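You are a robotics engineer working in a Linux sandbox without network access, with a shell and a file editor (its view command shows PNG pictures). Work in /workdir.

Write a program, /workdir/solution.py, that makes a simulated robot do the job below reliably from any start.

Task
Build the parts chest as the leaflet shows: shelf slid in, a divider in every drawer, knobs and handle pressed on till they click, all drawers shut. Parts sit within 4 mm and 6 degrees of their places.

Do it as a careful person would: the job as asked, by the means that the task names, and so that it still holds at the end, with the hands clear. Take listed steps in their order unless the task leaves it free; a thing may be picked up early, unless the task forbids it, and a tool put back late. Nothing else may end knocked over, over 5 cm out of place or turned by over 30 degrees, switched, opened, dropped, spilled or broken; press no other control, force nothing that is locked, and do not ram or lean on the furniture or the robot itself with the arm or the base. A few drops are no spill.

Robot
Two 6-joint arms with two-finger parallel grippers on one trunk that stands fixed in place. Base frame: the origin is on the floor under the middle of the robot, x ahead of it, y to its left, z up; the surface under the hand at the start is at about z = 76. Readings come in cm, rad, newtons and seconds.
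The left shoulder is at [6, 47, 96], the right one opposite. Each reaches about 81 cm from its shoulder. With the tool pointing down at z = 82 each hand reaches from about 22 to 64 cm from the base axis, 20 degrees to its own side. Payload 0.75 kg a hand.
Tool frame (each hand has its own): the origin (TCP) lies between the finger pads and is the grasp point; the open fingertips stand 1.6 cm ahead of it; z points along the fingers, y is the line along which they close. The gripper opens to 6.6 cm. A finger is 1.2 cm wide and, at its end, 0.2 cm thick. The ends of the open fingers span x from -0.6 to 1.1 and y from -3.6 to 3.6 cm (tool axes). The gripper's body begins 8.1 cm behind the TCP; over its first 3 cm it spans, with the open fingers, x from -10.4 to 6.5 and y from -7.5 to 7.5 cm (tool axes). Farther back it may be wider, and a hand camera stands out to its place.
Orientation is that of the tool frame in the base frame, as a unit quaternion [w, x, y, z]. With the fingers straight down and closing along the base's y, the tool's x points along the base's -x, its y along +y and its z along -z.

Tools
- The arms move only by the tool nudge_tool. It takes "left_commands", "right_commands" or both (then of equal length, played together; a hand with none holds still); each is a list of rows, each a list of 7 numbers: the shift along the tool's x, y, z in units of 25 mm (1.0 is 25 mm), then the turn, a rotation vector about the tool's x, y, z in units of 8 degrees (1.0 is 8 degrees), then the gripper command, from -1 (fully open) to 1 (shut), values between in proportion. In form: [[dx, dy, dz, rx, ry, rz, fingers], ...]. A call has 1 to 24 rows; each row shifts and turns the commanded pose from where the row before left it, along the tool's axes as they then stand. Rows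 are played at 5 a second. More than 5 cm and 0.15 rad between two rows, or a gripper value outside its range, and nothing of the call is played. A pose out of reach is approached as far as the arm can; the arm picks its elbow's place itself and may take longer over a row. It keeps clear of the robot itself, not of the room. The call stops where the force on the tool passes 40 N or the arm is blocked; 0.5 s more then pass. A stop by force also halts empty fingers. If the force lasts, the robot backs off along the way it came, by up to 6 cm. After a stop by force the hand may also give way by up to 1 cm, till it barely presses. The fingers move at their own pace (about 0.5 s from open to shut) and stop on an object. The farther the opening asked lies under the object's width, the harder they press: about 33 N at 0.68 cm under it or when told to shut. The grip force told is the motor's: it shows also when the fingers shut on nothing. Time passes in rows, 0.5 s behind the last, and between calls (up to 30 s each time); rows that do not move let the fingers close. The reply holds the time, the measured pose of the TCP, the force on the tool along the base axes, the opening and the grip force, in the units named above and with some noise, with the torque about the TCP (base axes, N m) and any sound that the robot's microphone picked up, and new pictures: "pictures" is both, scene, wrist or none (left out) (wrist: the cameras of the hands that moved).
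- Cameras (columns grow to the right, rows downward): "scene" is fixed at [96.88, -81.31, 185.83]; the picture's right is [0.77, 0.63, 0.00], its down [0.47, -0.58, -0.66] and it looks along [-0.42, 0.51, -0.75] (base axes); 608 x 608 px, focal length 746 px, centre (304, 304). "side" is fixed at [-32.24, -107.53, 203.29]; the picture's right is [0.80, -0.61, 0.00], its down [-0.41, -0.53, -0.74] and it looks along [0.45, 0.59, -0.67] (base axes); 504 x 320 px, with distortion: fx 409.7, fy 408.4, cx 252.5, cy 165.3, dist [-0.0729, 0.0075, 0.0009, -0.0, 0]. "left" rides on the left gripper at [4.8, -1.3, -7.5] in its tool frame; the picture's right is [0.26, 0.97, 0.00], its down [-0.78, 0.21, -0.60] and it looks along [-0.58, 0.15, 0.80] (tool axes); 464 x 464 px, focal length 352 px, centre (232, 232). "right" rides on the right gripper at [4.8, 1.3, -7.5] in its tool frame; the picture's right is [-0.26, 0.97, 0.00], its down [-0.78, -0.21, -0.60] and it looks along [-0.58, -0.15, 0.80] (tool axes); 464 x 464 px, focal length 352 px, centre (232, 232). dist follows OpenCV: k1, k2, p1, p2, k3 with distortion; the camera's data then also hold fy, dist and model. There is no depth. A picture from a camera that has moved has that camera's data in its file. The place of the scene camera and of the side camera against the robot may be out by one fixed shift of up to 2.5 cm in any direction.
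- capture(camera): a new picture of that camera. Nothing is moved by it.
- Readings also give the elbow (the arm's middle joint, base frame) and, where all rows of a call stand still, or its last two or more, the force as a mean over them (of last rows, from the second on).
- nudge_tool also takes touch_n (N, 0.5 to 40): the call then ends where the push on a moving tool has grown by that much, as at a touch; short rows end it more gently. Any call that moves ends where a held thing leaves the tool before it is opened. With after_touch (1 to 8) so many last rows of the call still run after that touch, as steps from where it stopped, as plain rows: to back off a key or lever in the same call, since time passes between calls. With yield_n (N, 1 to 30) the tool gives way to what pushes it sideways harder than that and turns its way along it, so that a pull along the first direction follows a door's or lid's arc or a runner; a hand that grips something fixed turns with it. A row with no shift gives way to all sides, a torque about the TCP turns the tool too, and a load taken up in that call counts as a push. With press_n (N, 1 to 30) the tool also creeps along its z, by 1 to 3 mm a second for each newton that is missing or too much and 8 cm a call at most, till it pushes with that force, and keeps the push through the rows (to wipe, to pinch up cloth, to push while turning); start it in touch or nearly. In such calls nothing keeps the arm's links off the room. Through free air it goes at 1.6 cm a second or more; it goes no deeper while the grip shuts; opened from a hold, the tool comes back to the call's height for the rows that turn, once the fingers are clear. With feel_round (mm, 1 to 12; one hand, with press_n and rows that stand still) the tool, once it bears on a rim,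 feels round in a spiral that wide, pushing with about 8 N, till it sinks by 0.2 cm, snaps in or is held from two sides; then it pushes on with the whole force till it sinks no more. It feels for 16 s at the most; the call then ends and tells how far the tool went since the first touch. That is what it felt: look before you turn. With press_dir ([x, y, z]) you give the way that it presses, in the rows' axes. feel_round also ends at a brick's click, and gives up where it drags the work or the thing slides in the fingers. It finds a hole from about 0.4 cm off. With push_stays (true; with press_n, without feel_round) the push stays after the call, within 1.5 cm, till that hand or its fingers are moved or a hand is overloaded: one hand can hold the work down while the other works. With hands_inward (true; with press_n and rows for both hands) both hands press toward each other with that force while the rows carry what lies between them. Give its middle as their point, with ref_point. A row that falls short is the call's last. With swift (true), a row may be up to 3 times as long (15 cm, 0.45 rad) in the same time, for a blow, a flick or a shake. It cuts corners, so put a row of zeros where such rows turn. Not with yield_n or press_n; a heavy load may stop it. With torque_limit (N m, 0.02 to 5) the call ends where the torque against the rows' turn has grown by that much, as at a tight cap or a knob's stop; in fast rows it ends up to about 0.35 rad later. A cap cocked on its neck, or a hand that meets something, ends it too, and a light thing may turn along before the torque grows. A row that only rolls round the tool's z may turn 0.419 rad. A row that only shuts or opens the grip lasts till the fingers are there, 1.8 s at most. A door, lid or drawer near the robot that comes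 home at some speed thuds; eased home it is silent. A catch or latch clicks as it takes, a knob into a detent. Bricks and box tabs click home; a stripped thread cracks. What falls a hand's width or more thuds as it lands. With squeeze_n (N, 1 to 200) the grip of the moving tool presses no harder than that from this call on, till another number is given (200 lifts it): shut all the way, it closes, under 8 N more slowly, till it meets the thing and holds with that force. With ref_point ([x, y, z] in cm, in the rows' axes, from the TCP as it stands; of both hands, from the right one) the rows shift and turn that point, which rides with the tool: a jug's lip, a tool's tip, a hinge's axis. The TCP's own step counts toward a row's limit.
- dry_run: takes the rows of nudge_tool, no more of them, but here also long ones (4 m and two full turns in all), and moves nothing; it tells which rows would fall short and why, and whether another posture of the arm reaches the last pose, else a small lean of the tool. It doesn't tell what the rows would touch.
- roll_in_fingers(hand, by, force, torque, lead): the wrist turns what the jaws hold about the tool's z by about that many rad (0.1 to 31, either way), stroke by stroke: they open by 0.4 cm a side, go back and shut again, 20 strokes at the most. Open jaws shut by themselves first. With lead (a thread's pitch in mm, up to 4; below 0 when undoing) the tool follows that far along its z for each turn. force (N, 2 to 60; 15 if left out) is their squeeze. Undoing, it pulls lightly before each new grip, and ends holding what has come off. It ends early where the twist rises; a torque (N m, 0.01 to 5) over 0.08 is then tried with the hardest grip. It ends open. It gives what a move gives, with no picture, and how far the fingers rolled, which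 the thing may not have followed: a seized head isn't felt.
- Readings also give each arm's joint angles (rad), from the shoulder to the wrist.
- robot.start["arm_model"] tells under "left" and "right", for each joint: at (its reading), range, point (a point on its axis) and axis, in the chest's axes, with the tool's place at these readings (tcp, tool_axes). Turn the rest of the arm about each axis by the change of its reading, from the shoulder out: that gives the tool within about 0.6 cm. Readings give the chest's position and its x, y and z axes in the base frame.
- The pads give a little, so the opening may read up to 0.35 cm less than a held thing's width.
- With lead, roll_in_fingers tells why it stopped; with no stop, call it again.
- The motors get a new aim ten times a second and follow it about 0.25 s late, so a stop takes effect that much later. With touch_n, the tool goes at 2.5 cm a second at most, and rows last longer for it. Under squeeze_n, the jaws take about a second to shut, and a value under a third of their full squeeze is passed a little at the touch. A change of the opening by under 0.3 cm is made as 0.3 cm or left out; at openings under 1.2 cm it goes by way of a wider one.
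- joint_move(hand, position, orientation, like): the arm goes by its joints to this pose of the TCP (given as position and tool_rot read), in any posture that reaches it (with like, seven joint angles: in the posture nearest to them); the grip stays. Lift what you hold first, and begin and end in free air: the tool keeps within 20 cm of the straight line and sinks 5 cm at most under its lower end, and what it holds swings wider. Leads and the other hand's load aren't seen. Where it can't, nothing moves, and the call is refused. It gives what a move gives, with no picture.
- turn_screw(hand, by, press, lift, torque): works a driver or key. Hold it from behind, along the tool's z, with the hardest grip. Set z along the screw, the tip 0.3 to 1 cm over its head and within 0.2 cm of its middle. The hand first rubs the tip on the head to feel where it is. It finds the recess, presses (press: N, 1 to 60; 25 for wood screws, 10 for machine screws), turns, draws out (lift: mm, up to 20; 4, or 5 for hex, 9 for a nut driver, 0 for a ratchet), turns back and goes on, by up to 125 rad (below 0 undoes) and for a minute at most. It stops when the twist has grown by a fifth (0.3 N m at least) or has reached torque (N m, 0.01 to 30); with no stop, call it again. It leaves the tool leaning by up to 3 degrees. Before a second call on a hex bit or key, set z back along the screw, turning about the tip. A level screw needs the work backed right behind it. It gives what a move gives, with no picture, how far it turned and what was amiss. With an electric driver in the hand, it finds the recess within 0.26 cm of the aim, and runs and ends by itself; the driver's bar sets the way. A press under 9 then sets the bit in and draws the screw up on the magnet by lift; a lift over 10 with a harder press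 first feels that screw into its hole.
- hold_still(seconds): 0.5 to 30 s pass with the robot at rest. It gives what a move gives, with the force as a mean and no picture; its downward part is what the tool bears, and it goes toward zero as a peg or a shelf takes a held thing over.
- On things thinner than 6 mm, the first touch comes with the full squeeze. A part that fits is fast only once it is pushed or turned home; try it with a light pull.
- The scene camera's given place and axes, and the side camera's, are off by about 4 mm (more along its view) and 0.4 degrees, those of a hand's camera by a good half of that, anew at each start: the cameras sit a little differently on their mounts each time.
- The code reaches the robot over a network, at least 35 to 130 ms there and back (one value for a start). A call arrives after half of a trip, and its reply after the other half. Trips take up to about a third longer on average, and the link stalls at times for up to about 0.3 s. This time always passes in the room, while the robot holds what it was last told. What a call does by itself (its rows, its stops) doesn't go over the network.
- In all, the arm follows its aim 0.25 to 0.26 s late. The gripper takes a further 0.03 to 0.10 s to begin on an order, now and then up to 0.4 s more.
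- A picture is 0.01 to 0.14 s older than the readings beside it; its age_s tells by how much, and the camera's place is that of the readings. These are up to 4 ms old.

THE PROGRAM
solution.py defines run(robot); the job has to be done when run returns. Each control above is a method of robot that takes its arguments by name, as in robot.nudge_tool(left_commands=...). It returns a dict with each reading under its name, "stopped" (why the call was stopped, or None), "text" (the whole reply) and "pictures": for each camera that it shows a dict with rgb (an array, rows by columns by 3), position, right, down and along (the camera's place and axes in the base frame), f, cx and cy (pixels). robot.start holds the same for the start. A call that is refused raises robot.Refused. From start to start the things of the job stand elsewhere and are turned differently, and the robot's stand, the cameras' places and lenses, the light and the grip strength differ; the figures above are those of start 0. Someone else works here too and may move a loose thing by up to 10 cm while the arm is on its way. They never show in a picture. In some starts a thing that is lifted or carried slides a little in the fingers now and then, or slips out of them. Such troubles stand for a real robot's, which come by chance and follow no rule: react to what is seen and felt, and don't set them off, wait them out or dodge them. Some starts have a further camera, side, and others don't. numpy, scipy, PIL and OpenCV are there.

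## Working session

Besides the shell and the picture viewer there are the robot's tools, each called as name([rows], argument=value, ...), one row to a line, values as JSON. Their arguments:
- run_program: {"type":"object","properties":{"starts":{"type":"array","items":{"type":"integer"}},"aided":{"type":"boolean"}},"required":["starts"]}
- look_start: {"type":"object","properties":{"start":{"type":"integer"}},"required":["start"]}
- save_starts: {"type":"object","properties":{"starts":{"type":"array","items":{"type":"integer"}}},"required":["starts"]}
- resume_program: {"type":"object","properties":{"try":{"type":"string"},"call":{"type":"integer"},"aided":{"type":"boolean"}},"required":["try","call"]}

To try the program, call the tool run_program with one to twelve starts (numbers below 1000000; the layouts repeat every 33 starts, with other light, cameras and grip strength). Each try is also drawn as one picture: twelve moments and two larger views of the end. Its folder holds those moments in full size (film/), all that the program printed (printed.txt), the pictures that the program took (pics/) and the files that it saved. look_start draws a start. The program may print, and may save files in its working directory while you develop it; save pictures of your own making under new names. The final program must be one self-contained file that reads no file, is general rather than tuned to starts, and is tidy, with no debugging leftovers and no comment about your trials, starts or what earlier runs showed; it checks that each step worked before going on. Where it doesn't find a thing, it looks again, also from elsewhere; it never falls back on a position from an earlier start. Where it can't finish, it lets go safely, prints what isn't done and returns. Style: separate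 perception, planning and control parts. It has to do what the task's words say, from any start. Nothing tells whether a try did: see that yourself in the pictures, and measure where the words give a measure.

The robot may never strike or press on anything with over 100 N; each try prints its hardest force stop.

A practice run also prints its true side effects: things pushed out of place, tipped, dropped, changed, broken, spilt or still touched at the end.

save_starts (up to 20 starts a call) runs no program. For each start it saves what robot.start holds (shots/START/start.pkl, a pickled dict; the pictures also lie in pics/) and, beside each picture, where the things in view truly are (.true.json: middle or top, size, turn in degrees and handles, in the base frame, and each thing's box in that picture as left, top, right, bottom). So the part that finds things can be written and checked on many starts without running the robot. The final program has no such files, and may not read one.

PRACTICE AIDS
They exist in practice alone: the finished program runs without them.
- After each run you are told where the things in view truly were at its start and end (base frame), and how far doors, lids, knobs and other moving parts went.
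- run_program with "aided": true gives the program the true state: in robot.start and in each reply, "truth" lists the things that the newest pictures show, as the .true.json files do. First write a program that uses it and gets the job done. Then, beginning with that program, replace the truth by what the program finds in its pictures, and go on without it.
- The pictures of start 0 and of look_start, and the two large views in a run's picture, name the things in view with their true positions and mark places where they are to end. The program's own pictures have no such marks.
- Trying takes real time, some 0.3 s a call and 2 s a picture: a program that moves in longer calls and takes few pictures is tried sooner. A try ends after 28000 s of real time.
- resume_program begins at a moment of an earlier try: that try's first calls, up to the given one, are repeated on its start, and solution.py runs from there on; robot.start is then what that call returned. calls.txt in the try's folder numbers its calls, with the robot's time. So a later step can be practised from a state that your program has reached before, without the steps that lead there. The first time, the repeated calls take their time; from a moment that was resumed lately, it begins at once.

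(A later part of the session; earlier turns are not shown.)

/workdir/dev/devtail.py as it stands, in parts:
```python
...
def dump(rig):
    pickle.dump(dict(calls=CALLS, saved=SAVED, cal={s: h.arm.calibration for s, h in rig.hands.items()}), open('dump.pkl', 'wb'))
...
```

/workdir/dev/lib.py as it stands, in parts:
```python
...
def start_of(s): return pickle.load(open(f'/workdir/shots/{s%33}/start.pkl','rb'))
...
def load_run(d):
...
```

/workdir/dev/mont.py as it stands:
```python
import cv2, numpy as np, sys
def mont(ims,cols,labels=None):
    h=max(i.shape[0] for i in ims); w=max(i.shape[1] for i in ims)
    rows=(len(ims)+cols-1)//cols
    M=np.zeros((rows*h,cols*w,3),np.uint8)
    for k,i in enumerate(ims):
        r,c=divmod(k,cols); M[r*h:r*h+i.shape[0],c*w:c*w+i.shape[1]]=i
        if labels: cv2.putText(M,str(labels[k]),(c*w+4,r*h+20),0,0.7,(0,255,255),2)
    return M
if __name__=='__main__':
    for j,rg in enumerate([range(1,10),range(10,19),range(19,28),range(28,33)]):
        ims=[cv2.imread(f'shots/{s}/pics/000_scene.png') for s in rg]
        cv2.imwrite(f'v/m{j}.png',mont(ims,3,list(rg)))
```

run_program(starts=[0,1,2,3,4,5,6,7,8,9,10,11])

```text
start 0: the program ran to its end; ended at 50 s after 12 calls; force stops 0; side effects: none; picture: runs/008_start0/film.png
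truly, at the start (base frame, cm): chest case middle [54.0, 7.9, 81.3], turned -122.0 degrees; ribbed shelf middle [72.1, -24.6, 77.7], turned 81.0 degrees; small steel drawer middle [44.5, 43.1, 77.8], turned -90.0 degrees; drawer divider middle [54.4, -15.5, 78.4], turned -97.0 degrees; small steel drawer middle [47.0, 35.2, 77.8], turned -96.0 degrees; drawer divider middle [54.0, -18.6, 78.4], turned -97.0 degrees; small steel drawer middle [45.0, 25.9, 77.8], turned -94.0 degrees; drawer divider middle [53.6, -21.8, 78.4], turned -97.0 degrees; small steel drawer middle [59.2, 39.7, 77.8], turned -97.0 degrees; drawer divider middle [53.2, -25.0, 78.4], turned -97.0 degrees; small steel drawer middle [59.7, 31.9, 77.8], turned -91.0 degrees; drawer divider middle [52.8, -28.2, 78.4], turned -97.0 degrees; small steel drawer middle [57.7, 23.5, 77.8], turned -71.0 degrees; drawer divider middle [52.5, -31.3, 78.4], turned -97.0 degrees; red knob middle [41.9, -8.2, 76.8], turned 175.0 degrees; red knob middle [38.8, -17.5, 76.9], turned -167.0 degrees
truly, at the end (base frame, cm): chest case middle [54.0, 7.9, 81.3], turned -122.0 degrees; ribbed shelf middle [72.1, -24.6, 77.7], turned 81.0 degrees; small steel drawer middle [44.5, 43.1, 77.8], turned -90.0 degrees; drawer divider middle [54.4, -15.5, 78.4], turned -97.0 degrees; small steel drawer middle [47.0, 35.2, 77.8], turned -96.0 degrees; drawer divider middle [54.0, -18.6, 78.4], turned -97.0 degrees; small steel drawer middle [45.0, 25.9, 77.8], turned -94.0 degrees; drawer divider middle [53.6, -21.8, 78.4], turned -97.0 degrees; small steel drawer middle [59.2, 39.7, 77.8], turned -97.0 degrees; drawer divider middle [53.2, -25.0, 78.4], turned -97.0 degrees; small steel drawer middle [59.7, 31.9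, 77.8], turned -91.0 degrees; drawer divider middle [52.8, -28.2, 78.4], turned -97.0 degrees; small steel drawer middle [57.7, 23.5, 77.8], turned -71.0 degrees; drawer divider middle [52.5, -31.3, 78.4], turned -97.0 degrees; red knob middle [41.9, -8.2, 76.8], turned 175.0 degrees; red knob middle [38.8, -17.5, 76.9], turned -167.0 degrees
calibration (0.05793346279036407, 2034)

start 1: the program ran to its end; ended at 49 s after 12 calls; force stops 0; side effects: none; picture: runs/008_start1/film.png
truly, at the start (base frame, cm): chest case middle [57.2, -12.3, 81.3], turned -99.0 degrees; ribbed shelf middle [62.7, -42.6, 78.3], turned -92.0 degrees; small steel drawer middle [42.6, 19.8, 77.8], turned -96.0 degrees; drawer divider middle [53.0, -38.3, 78.4], turned -89.0 degrees; small steel drawer middle [43.7, 12.0, 77.8], turned -89.0 degrees; drawer divider middle [53.0, -41.5, 78.4], turned -89.0 degrees; small steel drawer middle [47.4, 3.2, 77.8], turned -74.0 degrees; drawer divider middle [53.1, -44.7, 78.4], turned -89.0 degrees; small steel drawer middle [56.8, 21.9, 77.8], turned -82.0 degrees; drawer divider middle [53.1, -47.9, 78.4], turned -89.0 degrees; small steel drawer middle [58.5, 12.2, 77.8], turned -88.0 degrees; drawer divider middle [53.2, -51.1, 78.4], turned -89.0 degrees; small steel drawer middle [59.2, 4.1, 77.8], turned -96.0 degrees; drawer divider middle [53.2, -54.3, 78.4], turned -89.0 degrees; red knob middle [48.4, -30.9, 76.8], turned -85.0 degrees; red knob middle [48.4, -21.3, 76.8], turned 179.0 degrees
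truly, at the end (base frame, cm): chest case middle [57.2, -12.3, 81.3], turned -99.0 degrees; ribbed shelf middle [62.7, -42.6, 78.3], turned -92.0 degrees; small steel drawer middle [42.6, 19.8, 77.8], turned -96.0 degrees; drawer divider middle [53.0, -38.3, 78.4], turned -89.0 degrees; small steel drawer middle [43.7, 12.0, 77.8], turned -89.0 degrees; drawer divider middle [53.0, -41.5, 78.4], turned -89.0 degrees; small steel drawer middle [47.4, 3.2, 77.8], turned -74.0 degrees; drawer divider middle [53.1, -44.7, 78.4], turned -89.0 degrees; small steel drawer middle [56.8, 21.9, 77.8], turned -82.0 degrees; drawer divider middle [53.1, -47.9, 78.4], turned -89.0 degrees; small steel drawer middle [58.5, 12.2, 77.8], turned -88.0 degrees; drawer divider middle [53.2, -51.1, 78.4], turned -89.0 degrees; small steel drawer middle [59.2, 4.1, 77.8], turned -96.0 degrees; drawer divider middle [53.2, -54.3, 78.4], turned -89.0 degrees; red knob middle [48.4, -30.9, 76.8], turned -85.0 degrees; red knob middle [48.4, -21.3, 76.8], turned 179.0 degrees
calibration (0.04910189926369343, 2651)

start 2: the program ran to its end; ended at 50 s after 12 calls; force stops 0; side effects: none; picture: runs/008_start2/film.png
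truly, at the start (base frame, cm): chest case middle [58.9, -3.3, 81.3], turned -88.0 degrees; ribbed shelf middle [69.6, -34.3, 78.0], turned -153.0 degrees; small steel drawer middle [41.8, 31.2, 77.8], turned -77.0 degrees; drawer divider middle [52.4, -27.6, 78.4], turned -89.0 degrees; small steel drawer middle [47.7, 22.8, 77.8], turned -96.0 degrees; drawer divider middle [52.5, -30.8, 78.4], turned -89.0 degrees; small steel drawer middle [47.8, 11.3, 77.8], turned -91.0 degrees; drawer divider middle [52.5, -34.0, 78.4], turned -89.0 degrees; small steel drawer middle [54.7, 34.6, 77.8], turned -91.0 degrees; drawer divider middle [52.5, -37.2, 78.4], turned -89.0 degrees; small steel drawer middle [60.5, 23.4, 77.8], turned -84.0 degrees; drawer divider middle [52.6, -40.4, 78.4], turned -89.0 degrees; small steel drawer middle [61.6, 10.2, 77.8], turned -88.0 degrees; drawer divider middle [52.6, -43.6, 78.4], turned -89.0 degrees; red knob middle [46.0, -55.5, 76.8], turned 151.0 degrees; red knob middle [65.1, -21.9, 76.9], turned 61.0 degrees
truly, at the end (base frame, cm): chest case middle [58.9, -3.3, 81.3], turned -88.0 degrees; ribbed shelf middle [69.6, -34.3, 78.0], turned -153.0 degrees; small steel drawer middle [41.8, 31.2, 77.8], turned -77.0 degrees; drawer divider middle [52.4, -27.6, 78.4], turned -89.0 degrees; small steel drawer middle [47.7, 22.8, 77.8], turned -96.0 degrees; drawer divider middle [52.5, -30.8, 78.4], turned -89.0 degrees; small steel drawer middle [47.8, 11.3, 77.8], turned -91.0 degrees; drawer divider middle [52.5, -34.0, 78.4], turned -89.0 degrees; small steel drawer middle [54.7, 34.6, 77.8], turned -91.0 degrees; drawer divider middle [52.5, -37.2, 78.4], turned -89.0 degrees; small steel drawer middle [60.5,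 23.4, 77.8], turned -84.0 degrees; drawer divider middle [52.6, -40.4, 78.4], turned -89.0 degrees; small steel drawer middle [61.6, 10.2, 77.8], turned -88.0 degrees; drawer divider middle [52.6, -43.6, 78.4], turned -89.0 degrees; red knob middle [46.0, -55.5, 76.8], turned 151.0 degrees; red knob middle [65.1, -21.9, 76.9], turned 61.0 degrees
calibration (0.05855214279968952, 1674)

start 3: the program ran to its end; ended at 50 s after 12 calls; force stops 0; side effects: none; picture: runs/008_start3/film.png
truly, at the start (base frame, cm): chest case middle [59.6, 5.7, 81.3], turned 87.0 degrees; ribbed shelf middle [63.0, -25.2, 78.3], turned -91.0 degrees; small steel drawer middle [44.0, 43.6, 77.8], turned -93.0 degrees; drawer divider middle [50.6, -10.7, 78.4], turned -84.0 degrees; small steel drawer middle [42.2, 30.4, 77.8], turned -91.0 degrees; drawer divider middle [50.9, -13.9, 78.4], turned -84.0 degrees; small steel drawer middle [46.2, 22.9, 77.8], turned -90.0 degrees; drawer divider middle [51.2, -17.1, 78.4], turned -84.0 degrees; small steel drawer middle [66.7, 41.5, 77.8], turned -115.0 degrees; drawer divider middle [51.6, -20.3, 78.4], turned -84.0 degrees; small steel drawer middle [52.5, 34.2, 77.8], turned -87.0 degrees; drawer divider middle [51.9, -23.5, 78.4], turned -84.0 degrees; small steel drawer middle [60.5, 22.8, 77.8], turned -91.0 degrees; drawer divider middle [52.2, -26.6, 78.4], turned -84.0 degrees; red knob middle [62.7, -10.0, 76.8], turned -76.0 degrees; red knob middle [70.5, -30.4, 76.8], turned -177.0 degrees
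truly, at the end (base frame, cm): chest case middle [59.6, 5.7, 81.3], turned 87.0 degrees; ribbed shelf middle [63.0, -25.2, 78.3], turned -91.0 degrees; small steel drawer middle [44.0, 43.6, 77.8], turned -93.0 degrees; drawer divider middle [50.6, -10.7, 78.4], turned -84.0 degrees; small steel drawer middle [42.2, 30.4, 77.8], turned -91.0 degrees; drawer divider middle [50.9, -13.9, 78.4], turned -84.0 degrees; small steel drawer middle [46.2, 22.9, 77.8], turned -90.0 degrees; drawer divider middle [51.2, -17.1, 78.4], turned -84.0 degrees; small steel drawer middle [66.7, 41.5, 77.8], turned -115.0 degrees; drawer divider middle [51.6, -20.3, 78.4], turned -84.0 degrees; small steel drawer middle [52.5, 34.2, 77.8], turned -87.0 degrees; drawer divider middle [51.9, -23.5, 78.4], turned -84.0 degrees; small steel drawer middle [60.5, 22.8, 77.8], turned -91.0 degrees; drawer divider middle [52.2, -26.6, 78.4], turned -84.0 degrees; red knob middle [62.7, -10.0, 76.8], turned -76.0 degrees; red knob middle [70.5, -30.4, 76.8], turned -177.0 degrees
calibration (0.054759106387671654, 3916)

start 4: the program ran to its end; ended at 50 s after 12 calls; force stops 0; side effects: none; picture: runs/008_start4/film.png
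truly, at the start (base frame, cm): chest case middle [58.0, 8.3, 81.3], turned -93.0 degrees; ribbed shelf middle [68.7, -25.1, 77.9], turned 91.0 degrees; small steel drawer middle [45.0, 43.2, 77.8], turned -83.0 degrees; drawer divider middle [52.2, -16.2, 78.4], turned -97.0 degrees; small steel drawer middle [41.6, 32.0, 77.8], turned -90.0 degrees; drawer divider middle [51.8, -19.4, 78.4], turned -97.0 degrees; small steel drawer middle [42.5, 22.5, 77.8], turned -68.0 degrees; drawer divider middle [51.4, -22.6, 78.4], turned -97.0 degrees; small steel drawer middle [65.5, 43.7, 77.8], turned -66.0 degrees; drawer divider middle [51.0, -25.7, 78.4], turned -97.0 degrees; small steel drawer middle [57.3, 32.4, 77.8], turned -80.0 degrees; drawer divider middle [50.6, -28.9, 78.4], turned -97.0 degrees; small steel drawer middle [55.7, 23.7, 77.8], turned -80.0 degrees; drawer divider middle [50.2, -32.1, 78.4], turned -97.0 degrees; red knob middle [44.5, -7.9, 76.8], turned -130.0 degrees; red knob middle [39.3, -7.3, 76.9], turned 95.0 degrees
truly, at the end (base frame, cm): chest case middle [58.0, 8.3, 81.3], turned -93.0 degrees; ribbed shelf middle [68.7, -25.1, 77.9], turned 91.0 degrees; small steel drawer middle [45.0, 43.2, 77.8], turned -83.0 degrees; drawer divider middle [52.2, -16.2, 78.4], turned -97.0 degrees; small steel drawer middle [41.6, 32.0, 77.8], turned -90.0 degrees; drawer divider middle [51.8, -19.4, 78.4], turned -97.0 degrees; small steel drawer middle [42.5, 22.5, 77.8], turned -68.0 degrees; drawer divider middle [51.4, -22.6, 78.4], turned -97.0 degrees; small steel drawer middle [65.5, 43.7, 77.8], turned -66.0 degrees; drawer divider middle [51.0, -25.7, 78.4], turned -97.0 degrees; small steel drawer middle [57.3, 32.4, 77.8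], turned -80.0 degrees; drawer divider middle [50.6, -28.9, 78.4], turned -97.0 degrees; small steel drawer middle [55.7, 23.7, 77.8], turned -80.0 degrees; drawer divider middle [50.2, -32.1, 78.4], turned -97.0 degrees; red knob middle [61.1, -40.7, 76.9], turned 109.0 degrees; red knob middle [55.4, -44.8, 76.9], turned 39.0 degrees
calibration (0.06127602432367198, 1906)

start 5: the program ran to its end; ended at 49 s after 12 calls; force stops 0; side effects: none; picture: runs/008_start5/film.png
truly, at the start (base frame, cm): chest case middle [54.6, -6.0, 81.3], turned -91.0 degrees; ribbed shelf middle [69.1, -32.5, 77.9], turned 59.0 degrees; small steel drawer middle [41.6, 28.9, 77.8], turned -92.0 degrees; drawer divider middle [52.3, -25.1, 78.4], turned -90.0 degrees; small steel drawer middle [47.6, 21.2, 77.8], turned -82.0 degrees; drawer divider middle [52.3, -28.3, 78.4], turned -90.0 degrees; small steel drawer middle [48.0, 13.4, 77.8], turned -84.0 degrees; drawer divider middle [52.3, -31.5, 78.4], turned -90.0 degrees; small steel drawer middle [62.5, 30.8, 77.8], turned -93.0 degrees; drawer divider middle [52.4, -34.7, 78.4], turned -90.0 degrees; small steel drawer middle [58.4, 21.4, 77.8], turned -92.0 degrees; drawer divider middle [52.4, -37.9, 78.4], turned -90.0 degrees; small steel drawer middle [59.3, 11.0, 77.8], turned -80.0 degrees; drawer divider middle [52.4, -41.1, 78.4], turned -90.0 degrees; red knob middle [51.1, 7.7, 76.9], turned 102.0 degrees; red knob middle [69.8, -48.9, 76.8], turned 134.0 degrees
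truly, at the end (base frame, cm): chest case middle [54.6, -6.0, 81.3], turned -91.0 degrees; ribbed shelf middle [69.1, -32.5, 77.9], turned 59.0 degrees; small steel drawer middle [41.6, 28.9, 77.8], turned -92.0 degrees; drawer divider middle [52.3, -25.1, 78.4], turned -90.0 degrees; small steel drawer middle [47.6, 21.2, 77.8], turned -82.0 degrees; drawer divider middle [52.3, -28.3, 78.4], turned -90.0 degrees; small steel drawer middle [48.0, 13.4, 77.8], turned -84.0 degrees; drawer divider middle [52.3, -31.5, 78.4], turned -90.0 degrees; small steel drawer middle [62.5, 30.8, 77.8], turned -93.0 degrees; drawer divider middle [52.4, -34.7, 78.4], turned -90.0 degrees; small steel drawer middle [58.4, 21.4, 77.8], turned -92.0 degrees; drawer divider middle [52.4, -37.9, 78.4], turned -90.0 degrees; small steel drawer middle [59.3, 11.0, 77.8], turned -80.0 degrees; drawer divider middle [52.4, -41.1, 78.4], turned -90.0 degrees; red knob middle [51.1, 7.7, 76.9], turned 102.0 degrees; red knob middle [69.8, -48.9, 76.8], turned 134.0 degrees
calibration (0.05974363056780731, 1569)

start 6: the program ran to its end; ended at 50 s after 12 calls; force stops 0; side effects: none; picture: runs/008_start6/film.png
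truly, at the start (base frame, cm): chest case middle [54.9, -5.1, 81.3], turned 84.0 degrees; ribbed shelf middle [62.0, -48.3, 77.8], turned -91.0 degrees; small steel drawer middle [44.3, 31.4, 77.8], turned -86.0 degrees; drawer divider middle [50.9, -26.3, 78.4], turned -87.0 degrees; small steel drawer middle [44.8, 20.6, 77.8], turned -91.0 degrees; drawer divider middle [51.1, -29.5, 78.4], turned -87.0 degrees; small steel drawer middle [41.4, 8.6, 77.8], turned -100.0 degrees; drawer divider middle [51.2, -32.7, 78.4], turned -87.0 degrees; small steel drawer middle [70.6, 27.0, 77.8], turned -52.0 degrees; drawer divider middle [51.4, -35.9, 78.4], turned -87.0 degrees; small steel drawer middle [56.4, 25.3, 77.8], turned -67.0 degrees; drawer divider middle [51.5, -39.1, 78.4], turned -87.0 degrees; small steel drawer middle [58.3, 12.0, 77.8], turned -82.0 degrees; drawer divider middle [51.7, -42.3, 78.4], turned -87.0 degrees; red knob middle [44.7, -16.7, 76.8], turned -135.0 degrees; red knob middle [57.0, -17.1, 76.9], turned 95.0 degrees
truly, at the end (base frame, cm): chest case middle [54.9, -5.1, 81.3], turned 84.0 degrees; ribbed shelf middle [62.0, -48.3, 77.8], turned -91.0 degrees; small steel drawer middle [44.3, 31.4, 77.8], turned -86.0 degrees; drawer divider middle [50.9, -26.3, 78.4], turned -87.0 degrees; small steel drawer middle [44.8, 20.6, 77.8], turned -91.0 degrees; drawer divider middle [51.1, -29.5, 78.4], turned -87.0 degrees; small steel drawer middle [41.4, 8.6, 77.8], turned -100.0 degrees; drawer divider middle [51.2, -32.7, 78.4], turned -87.0 degrees; small steel drawer middle [70.6, 27.0, 77.8], turned -52.0 degrees; drawer divider middle [51.4, -35.9, 78.4], turned -87.0 degrees; small steel drawer middle [56.4, 25.3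, 77.8], turned -67.0 degrees; drawer divider middle [51.5, -39.1, 78.4], turned -87.0 degrees; small steel drawer middle [58.3, 12.0, 77.8], turned -82.0 degrees; drawer divider middle [51.7, -42.3, 78.4], turned -87.0 degrees; red knob middle [44.7, -16.7, 76.8], turned -135.0 degrees; red knob middle [63.2, -29.2, 76.8], turned 128.0 degrees
calibration (0.04111602261059415, 3242)

start 7: the program ran to its end; ended at 47 s after 12 calls; force stops 1, the hardest at 46 N; side effects: none; picture: runs/008_start7/film.png
truly, at the start (base frame, cm): chest case middle [59.5, -7.4, 81.3], turned -85.0 degrees; ribbed shelf middle [54.7, -55.7, 76.7], turned 161.0 degrees; small steel drawer middle [44.6, 27.8, 77.8], turned -89.0 degrees; drawer divider middle [53.3, -30.9, 78.4], turned -90.0 degrees; small steel drawer middle [42.8, 17.8, 77.8], turned -84.0 degrees; drawer divider middle [53.3, -34.1, 78.4], turned -90.0 degrees; small steel drawer middle [47.7, 8.7, 77.8], turned -86.0 degrees; drawer divider middle [53.2, -37.3, 78.4], turned -90.0 degrees; small steel drawer middle [58.1, 28.1, 77.8], turned -80.0 degrees; drawer divider middle [53.2, -40.5, 78.4], turned -90.0 degrees; small steel drawer middle [54.4, 18.0, 77.8], turned -109.0 degrees; drawer divider middle [53.2, -43.7, 78.4], turned -90.0 degrees; small steel drawer middle [58.8, 6.5, 77.8], turned -100.0 degrees; drawer divider middle [53.2, -46.9, 78.4], turned -90.0 degrees; red knob middle [57.5, -21.3, 76.8], turned -164.0 degrees; red knob middle [38.8, -1.7, 76.9], turned -155.0 degrees
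truly, at the end (base frame, cm): chest case middle [59.5, -7.4, 81.3], turned -85.0 degrees; ribbed shelf middle [54.7, -55.7, 76.7], turned 161.0 degrees; small steel drawer middle [44.6, 27.8, 77.8], turned -89.0 degrees; drawer divider middle [53.3, -30.9, 78.4], turned -90.0 degrees; small steel drawer middle [42.8, 17.8, 77.8], turned -84.0 degrees; drawer divider middle [53.3, -34.1, 78.4], turned -90.0 degrees; small steel drawer middle [47.7, 8.7, 77.8], turned -86.0 degrees; drawer divider middle [53.2, -37.3, 78.4], turned -90.0 degrees; small steel drawer middle [58.1, 28.1, 77.8], turned -80.0 degrees; drawer divider middle [53.2, -40.5, 78.4], turned -90.0 degrees; small steel drawer middle [54.4, 18.0, 77.8], turned -109.0 degrees; drawer divider middle [53.2, -43.7, 78.4], turned -90.0 degrees; small steel drawer middle [58.8, 6.5, 77.8], turned -100.0 degrees; drawer divider middle [53.2, -46.9, 78.4], turned -90.0 degrees; red knob middle [57.5, -21.3, 76.8], turned -164.0 degrees; red knob middle [38.8, -1.7, 76.9], turned -155.0 degrees
calibration (0.056773988531017124, 4162)

start 8: the program ran to its end; ended at 50 s after 12 calls; force stops 0; side effects: none; picture: runs/008_start8/film.png
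truly, at the start (base frame, cm): chest case middle [56.9, -1.9, 81.3], turned 105.0 degrees; ribbed shelf middle [67.3, -23.1, 77.7], turned 19.0 degrees; small steel drawer middle [45.5, 42.0, 77.8], turned -73.0 degrees; drawer divider middle [50.1, -18.0, 78.4], turned -88.0 degrees; small steel drawer middle [42.0, 32.9, 77.8], turned -106.0 degrees; drawer divider middle [50.2, -21.2, 78.4], turned -88.0 degrees; small steel drawer middle [53.0, 13.9, 77.8], turned -68.0 degrees; drawer divider middle [50.3, -24.4, 78.4], turned -88.0 degrees; small steel drawer middle [62.5, 40.9, 77.8], turned -91.0 degrees; drawer divider middle [50.4, -27.6, 78.4], turned -88.0 degrees; small steel drawer middle [58.1, 32.3, 77.8], turned -86.0 degrees; drawer divider middle [50.5, -30.8, 78.4], turned -88.0 degrees; small steel drawer middle [54.2, 25.1, 77.8], turned -87.0 degrees; drawer divider middle [50.6, -34.0, 78.4], turned -88.0 degrees; red knob middle [39.6, -4.1, 76.8], turned 166.0 degrees; red knob middle [47.5, -2.3, 76.8], turned -167.0 degrees
truly, at the end (base frame, cm): chest case middle [56.9, -1.9, 81.3], turned 105.0 degrees; ribbed shelf middle [67.3, -23.1, 77.7], turned 19.0 degrees; small steel drawer middle [45.5, 42.0, 77.8], turned -73.0 degrees; drawer divider middle [50.1, -18.0, 78.4], turned -88.0 degrees; small steel drawer middle [42.0, 32.9, 77.8], turned -106.0 degrees; drawer divider middle [50.2, -21.2, 78.4], turned -88.0 degrees; small steel drawer middle [53.0, 13.9, 77.8], turned -68.0 degrees; drawer divider middle [50.3, -24.4, 78.4], turned -88.0 degrees; small steel drawer middle [62.5, 40.9, 77.8], turned -91.0 degrees; drawer divider middle [50.4, -27.6, 78.4], turned -88.0 degrees; small steel drawer middle [58.1, 32.3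, 77.8], turned -86.0 degrees; drawer divider middle [50.5, -30.8, 78.4], turned -88.0 degrees; small steel drawer middle [54.2, 25.1, 77.8], turned -87.0 degrees; drawer divider middle [50.6, -34.0, 78.4], turned -88.0 degrees; red knob middle [39.6, -4.1, 76.8], turned 166.0 degrees; red knob middle [47.5, -2.3, 76.8], turned -167.0 degrees
calibration (0.050240080779679785, 2132)

start 9: the program ran to its end; ended at 49 s after 12 calls; force stops 0; side effects: none; picture: runs/008_start9/film.png
truly, at the start (base frame, cm): chest case middle [54.8, -20.6, 81.3], turned -85.0 degrees; ribbed shelf middle [61.4, -43.8, 78.3], turned -88.0 degrees; small steel drawer middle [46.1, 20.9, 77.8], turned -86.0 degrees; drawer divider middle [51.8, -35.4, 78.4], turned -88.0 degrees; small steel drawer middle [42.6, 13.3, 77.8], turned -88.0 degrees; drawer divider middle [51.9, -38.6, 78.4], turned -88.0 degrees; small steel drawer middle [43.1, 3.2, 77.8], turned -99.0 degrees; drawer divider middle [52.0, -41.8, 78.4], turned -88.0 degrees; small steel drawer middle [59.2, 20.8, 77.8], turned -76.0 degrees; drawer divider middle [52.1, -45.0, 78.4], turned -88.0 degrees; small steel drawer middle [57.0, 12.4, 77.8], turned -92.0 degrees; drawer divider middle [52.2, -48.2, 78.4], turned -88.0 degrees; small steel drawer middle [60.5, -5.7, 77.8], turned -82.0 degrees; drawer divider middle [52.3, -51.4, 78.4], turned -88.0 degrees; red knob middle [46.0, -62.4, 76.8], turned -132.0 degrees; red knob middle [38.1, -53.4, 76.9], turned -40.0 degrees
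truly, at the end (base frame, cm): chest case middle [54.8, -20.6, 81.3], turned -85.0 degrees; ribbed shelf middle [61.4, -43.8, 78.3], turned -88.0 degrees; small steel drawer middle [46.1, 20.9, 77.8], turned -86.0 degrees; drawer divider middle [51.8, -35.4, 78.4], turned -88.0 degrees; small steel drawer middle [42.6, 13.3, 77.8], turned -88.0 degrees; drawer divider middle [51.9, -38.6, 78.4], turned -88.0 degrees; small steel drawer middle [43.1, 3.2, 77.8], turned -99.0 degrees; drawer divider middle [52.0, -41.8, 78.4], turned -88.0 degrees; small steel drawer middle [59.2, 20.8, 77.8], turned -76.0 degrees; drawer divider middle [52.1, -45.0, 78.4], turned -88.0 degrees; small steel drawer middle [57.0, 12.4, 77.8], turned -92.0 degrees; drawer divider middle [52.2, -48.2, 78.4], turned -88.0 degrees; small steel drawer middle [60.5, -5.7, 77.8], turned -82.0 degrees; drawer divider middle [52.3, -51.4, 78.4], turned -88.0 degrees; red knob middle [46.0, -62.4, 76.8], turned -132.0 degrees; red knob middle [38.1, -53.4, 76.9], turned -40.0 degrees
calibration (0.040889237375717535, 2044)

start 10: the program ran to its end; ended at 49 s after 12 calls; force stops 0; side effects: none; picture: runs/008_start10/film.png
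truly, at the start (base frame, cm): chest case middle [54.4, -2.6, 81.3], turned 105.0 degrees; ribbed shelf middle [64.4, -34.2, 78.1], turned 110.0 degrees; small steel drawer middle [44.5, 42.4, 77.8], turned -101.0 degrees; drawer divider middle [52.0, -17.0, 78.4], turned -90.0 degrees; small steel drawer middle [45.8, 30.8, 77.8], turned -81.0 degrees; drawer divider middle [52.0, -20.2, 78.4], turned -90.0 degrees; small steel drawer middle [46.8, 23.1, 77.8], turned -94.0 degrees; drawer divider middle [52.0, -23.4, 78.4], turned -90.0 degrees; small steel drawer middle [63.5, 43.2, 77.8], turned -111.0 degrees; drawer divider middle [52.0, -26.6, 78.4], turned -90.0 degrees; small steel drawer middle [58.0, 34.0, 77.8], turned -79.0 degrees; drawer divider middle [52.0, -29.8, 78.4], turned -90.0 degrees; small steel drawer middle [59.7, 21.9, 77.8], turned -109.0 degrees; drawer divider middle [52.0, -33.0, 78.4], turned -90.0 degrees; red knob middle [37.3, -31.5, 76.8], turned -146.0 degrees; red knob middle [44.6, 13.5, 76.9], turned -20.0 degrees
truly, at the end (base frame, cm): chest case middle [54.4, -2.6, 81.3], turned 105.0 degrees; ribbed shelf middle [64.4, -34.2, 78.1], turned 110.0 degrees; small steel drawer middle [44.5, 42.4, 77.8], turned -101.0 degrees; drawer divider middle [52.0, -17.0, 78.4], turned -90.0 degrees; small steel drawer middle [45.8, 30.8, 77.8], turned -81.0 degrees; drawer divider middle [52.0, -20.2, 78.4], turned -90.0 degrees; small steel drawer middle [46.8, 23.1, 77.8], turned -94.0 degrees; drawer divider middle [52.0, -23.4, 78.4], turned -90.0 degrees; small steel drawer middle [63.5, 43.2, 77.8], turned -111.0 degrees; drawer divider middle [52.0, -26.6, 78.4], turned -90.0 degrees; small steel drawer middle [58.0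, 34.0, 77.8], turned -79.0 degrees; drawer divider middle [52.0, -29.8, 78.4], turned -90.0 degrees; small steel drawer middle [59.7, 21.9, 77.8], turned -109.0 degrees; drawer divider middle [52.0, -33.0, 78.4], turned -90.0 degrees; red knob middle [37.3, -31.5, 76.8], turned -146.0 degrees; red knob middle [44.6, 13.5, 76.9], turned -20.0 degrees
calibration (0.06025848988853055, 3324)

start 11: the program ran to its end; ended at 50 s after 12 calls; force stops 0; side effects: none; picture: runs/008_start11/film.png
truly, at the start (base frame, cm): chest case middle [59.9, -9.0, 81.3], turned -87.0 degrees; ribbed shelf middle [66.8, -37.7, 78.3], turned -71.0 degrees; small steel drawer middle [47.4, 35.4, 77.8], turned -87.0 degrees; drawer divider middle [52.6, -29.1, 78.4], turned -87.0 degrees; small steel drawer middle [43.8, 23.4, 77.8], turned -73.0 degrees; drawer divider middle [52.8, -32.3, 78.4], turned -87.0 degrees; small steel drawer middle [45.9, 11.5, 77.8], turned -62.0 degrees; drawer divider middle [53.0, -35.5, 78.4], turned -87.0 degrees; small steel drawer middle [69.3, 30.3, 77.8], turned -118.0 degrees; drawer divider middle [53.2, -38.7, 78.4], turned -87.0 degrees; small steel drawer middle [57.7, 26.5, 77.8], turned -91.0 degrees; drawer divider middle [53.3, -41.9, 78.4], turned -87.0 degrees; small steel drawer middle [58.2, 11.9, 77.8], turned -60.0 degrees; drawer divider middle [53.5, -45.1, 78.4], turned -87.0 degrees; red knob middle [47.6, -2.7, 76.8], turned 94.0 degrees; red knob middle [40.9, 3.9, 76.8], turned -134.0 degrees
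truly, at the end (base frame, cm): chest case middle [59.9, -9.0, 81.3], turned -87.0 degrees; ribbed shelf middle [66.8, -37.7, 78.3], turned -71.0 degrees; small steel drawer middle [47.4, 35.4, 77.8], turned -87.0 degrees; drawer divider middle [52.6, -29.1, 78.4], turned -87.0 degrees; small steel drawer middle [43.8, 23.4, 77.8], turned -73.0 degrees; drawer divider middle [52.8, -32.3, 78.4], turned -87.0 degrees; small steel drawer middle [45.9, 11.5, 77.8], turned -62.0 degrees; drawer divider middle [53.0, -35.5, 78.4], turned -87.0 degrees; small steel drawer middle [69.3, 30.3, 77.8], turned -118.0 degrees; drawer divider middle [53.2, -38.7, 78.4], turned -87.0 degrees; small steel drawer middle [57.7, 26.5, 77.8], turned -91.0 degrees; drawer divider middle [53.3, -41.9, 78.4], turned -87.0 degrees; small steel drawer middle [58.2, 11.9, 77.8], turned -60.0 degrees; drawer divider middle [53.5, -45.1, 78.4], turned -87.0 degrees; red knob middle [47.6, -2.7, 76.8], turned 94.0 degrees; red knob middle [40.9, 3.9, 76.8], turned -134.0 degrees
calibration (0.05378914890498311, 3040)
```

```bash
cd /workdir/dev
cat > t.py <<'E'
from lib import *
D,arms,V=load_run('/workdir/runs/008_start7')
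st=start_of(7); print(st['left_position'],st['right_position'],st['left_joint angles'],st['right_joint angles'])
for i,(n,kw,r) in enumerate(D['calls']):
    print(i,len(kw['left_commands']),r['clock'],r['left_position'],r['right_position'],r['left_wrist_force'],r['right_wrist_force'],r['stopped'])
    if i>2 and not any(c[2]['stopped'] for c in D['calls'][i:]): break
for s in range(0,33,4): print(s,start_of(s)['left_position'],start_of(s)['right_position'])
E
python3 t.py
```

```text
[26.77, 10.98, 107.46] [31.64, -15.81, 106.22] [1.047, 0.215, 0.0, 1.243, 0.002, 1.707, 1.042] [0.883, 0.166, 0.0, 1.353, 0.002, 1.646, 0.878]
0 20 4.6 [51.95, 31.99, 93.53] [35.93, -2.98, 100.6] [5.5, -3.1, -0.1] [-7.4, -10.9, -3.5] None
1 19 9.1 [32.94, 33.15, 101.89] [44.2, -7.95, 100.74] [1.4, -1.2, -2.2] [10.8, 12.2, 2.9] None
2 20 11.5 [54.68, 43.32, 101.77] [47.0, -9.48, 99.55] [-2.0, 1.6, 5.4] [-7.9, -6.9, -3.4] stopped in row 9 (left hand): the force on the tool passed its limit at 46 N (the readings are from after the stop); the commanded pose is now the measured one
3 12 14.5 [54.14, 60.0, 98.51] [49.98, -11.7, 101.61] [10.9, 2.4, 1.3] [-2.4, -1.4, 0.8] None
0 [34.27, 24.06, 109.72] [33.95, -9.52, 103.56]
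4 [32.19, 26.85, 111.46] [34.82, -4.87, 101.06]
8 [28.57, 21.01, 113.45] [28.52, -3.93, 104.46]
12 [35.63, 21.92, 106.66] [34.02, -9.08, 101.23]
16 [39.37, 31.3, 108.39] [34.0, -9.02, 101.24]
20 [27.59, 8.85, 105.55] [31.32, -16.37, 110.0]
24 [33.92, 9.9, 103.47] [32.45, -13.83, 101.32]
28 [32.55, 13.83, 105.95] [26.92, -10.48, 107.62]
32 [31.11, 16.87, 104.48] [34.65, -6.08, 101.18]
```

```bash
cd /workdir/dev; ls -la . src; wc -l src/*.py
```

```text
.:
total 112
drwxr-xr-x 3 agent agent 4096 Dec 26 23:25 .
drwxr-xr-x 8 agent agent 4096 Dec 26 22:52 ..
-rw-r--r-- 1 agent agent 5097 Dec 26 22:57 ba.py
-rw-r--r-- 1 agent agent 3247 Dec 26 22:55 base0.py
-rw-r--r-- 1 agent agent  311 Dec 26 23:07 build.py
-rw-r--r-- 1 agent agent 1181 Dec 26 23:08 cal004.pkl
-rw-r--r-- 1 agent agent  389 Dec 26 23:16 cal31.pkl
-rw-r--r-- 1 agent agent  366 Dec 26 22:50 crop.py
-rw-r--r-- 1 agent agent 2079 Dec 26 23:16 devtail.py
-rw-r--r-- 1 agent agent 1992 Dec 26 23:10 e1.py
-rw-r--r-- 1 agent agent 2598 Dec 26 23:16 e2.py
-rw-r--r-- 1 agent agent   51 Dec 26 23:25 e3.py
-rw-r--r-- 1 agent agent  979 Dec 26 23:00 fit1.py
-rw-r--r-- 1 agent agent 2291 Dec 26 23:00 fit2.py
-rw-r--r-- 1 agent agent 1019 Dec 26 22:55 kin0.py
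-rw-r--r-- 1 agent agent 2993 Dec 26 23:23 lib.py
-rw-r--r-- 1 agent agent  635 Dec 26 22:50 mont.py
-rw-r--r-- 1 agent agent  832 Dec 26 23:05 plot.py
-rw-r--r-- 1 agent agent  575 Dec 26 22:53 show.py
drwxr-xr-x 2 agent agent 4096 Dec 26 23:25 src
-rw-r--r-- 1 agent agent  484 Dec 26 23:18 sv.py
-rw-r--r-- 1 agent agent  527 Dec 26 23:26 t.py
-rw-r--r-- 1 agent agent  643 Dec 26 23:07 t_cal.py
-rw-r--r-- 1 agent agent 3098 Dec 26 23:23 t_cal2.py
-rw-r--r-- 1 agent agent 3831 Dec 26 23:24 t_cal3.py

src:
total 60
drwxr-xr-x 2 agent agent 4096 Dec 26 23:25 .
drwxr-xr-x 3 agent agent 4096 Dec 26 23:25 ..
-rw-r--r-- 1 agent agent  205 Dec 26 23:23 00_head.py
-rw-r--r-- 1 agent agent 3160 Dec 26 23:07 10_geometry.py
-rw-r--r-- 1 agent agent 5182 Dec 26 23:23 20_kinematics.py
-rw-r--r-- 1 agent agent 5539 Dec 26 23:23 25_shapes.py
-rw-r--r-- 1 agent agent 8188 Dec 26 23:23 30_views.py
-rw-r--r-- 1 agent agent 6444 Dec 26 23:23 40_edges.py
-rw-r--r-- 1 agent agent 7746 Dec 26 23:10 60_control.py
-rw-r--r-- 1 agent agent 1101 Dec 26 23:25 80_job.py
   10 src/00_head.py
  103 src/10_geometry.py
  101 src/20_kinematics.py
  124 src/25_shapes.py
  158 src/30_views.py
  124 src/40_edges.py
  176 src/60_control.py
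   21 src/80_job.py
  817 total
```

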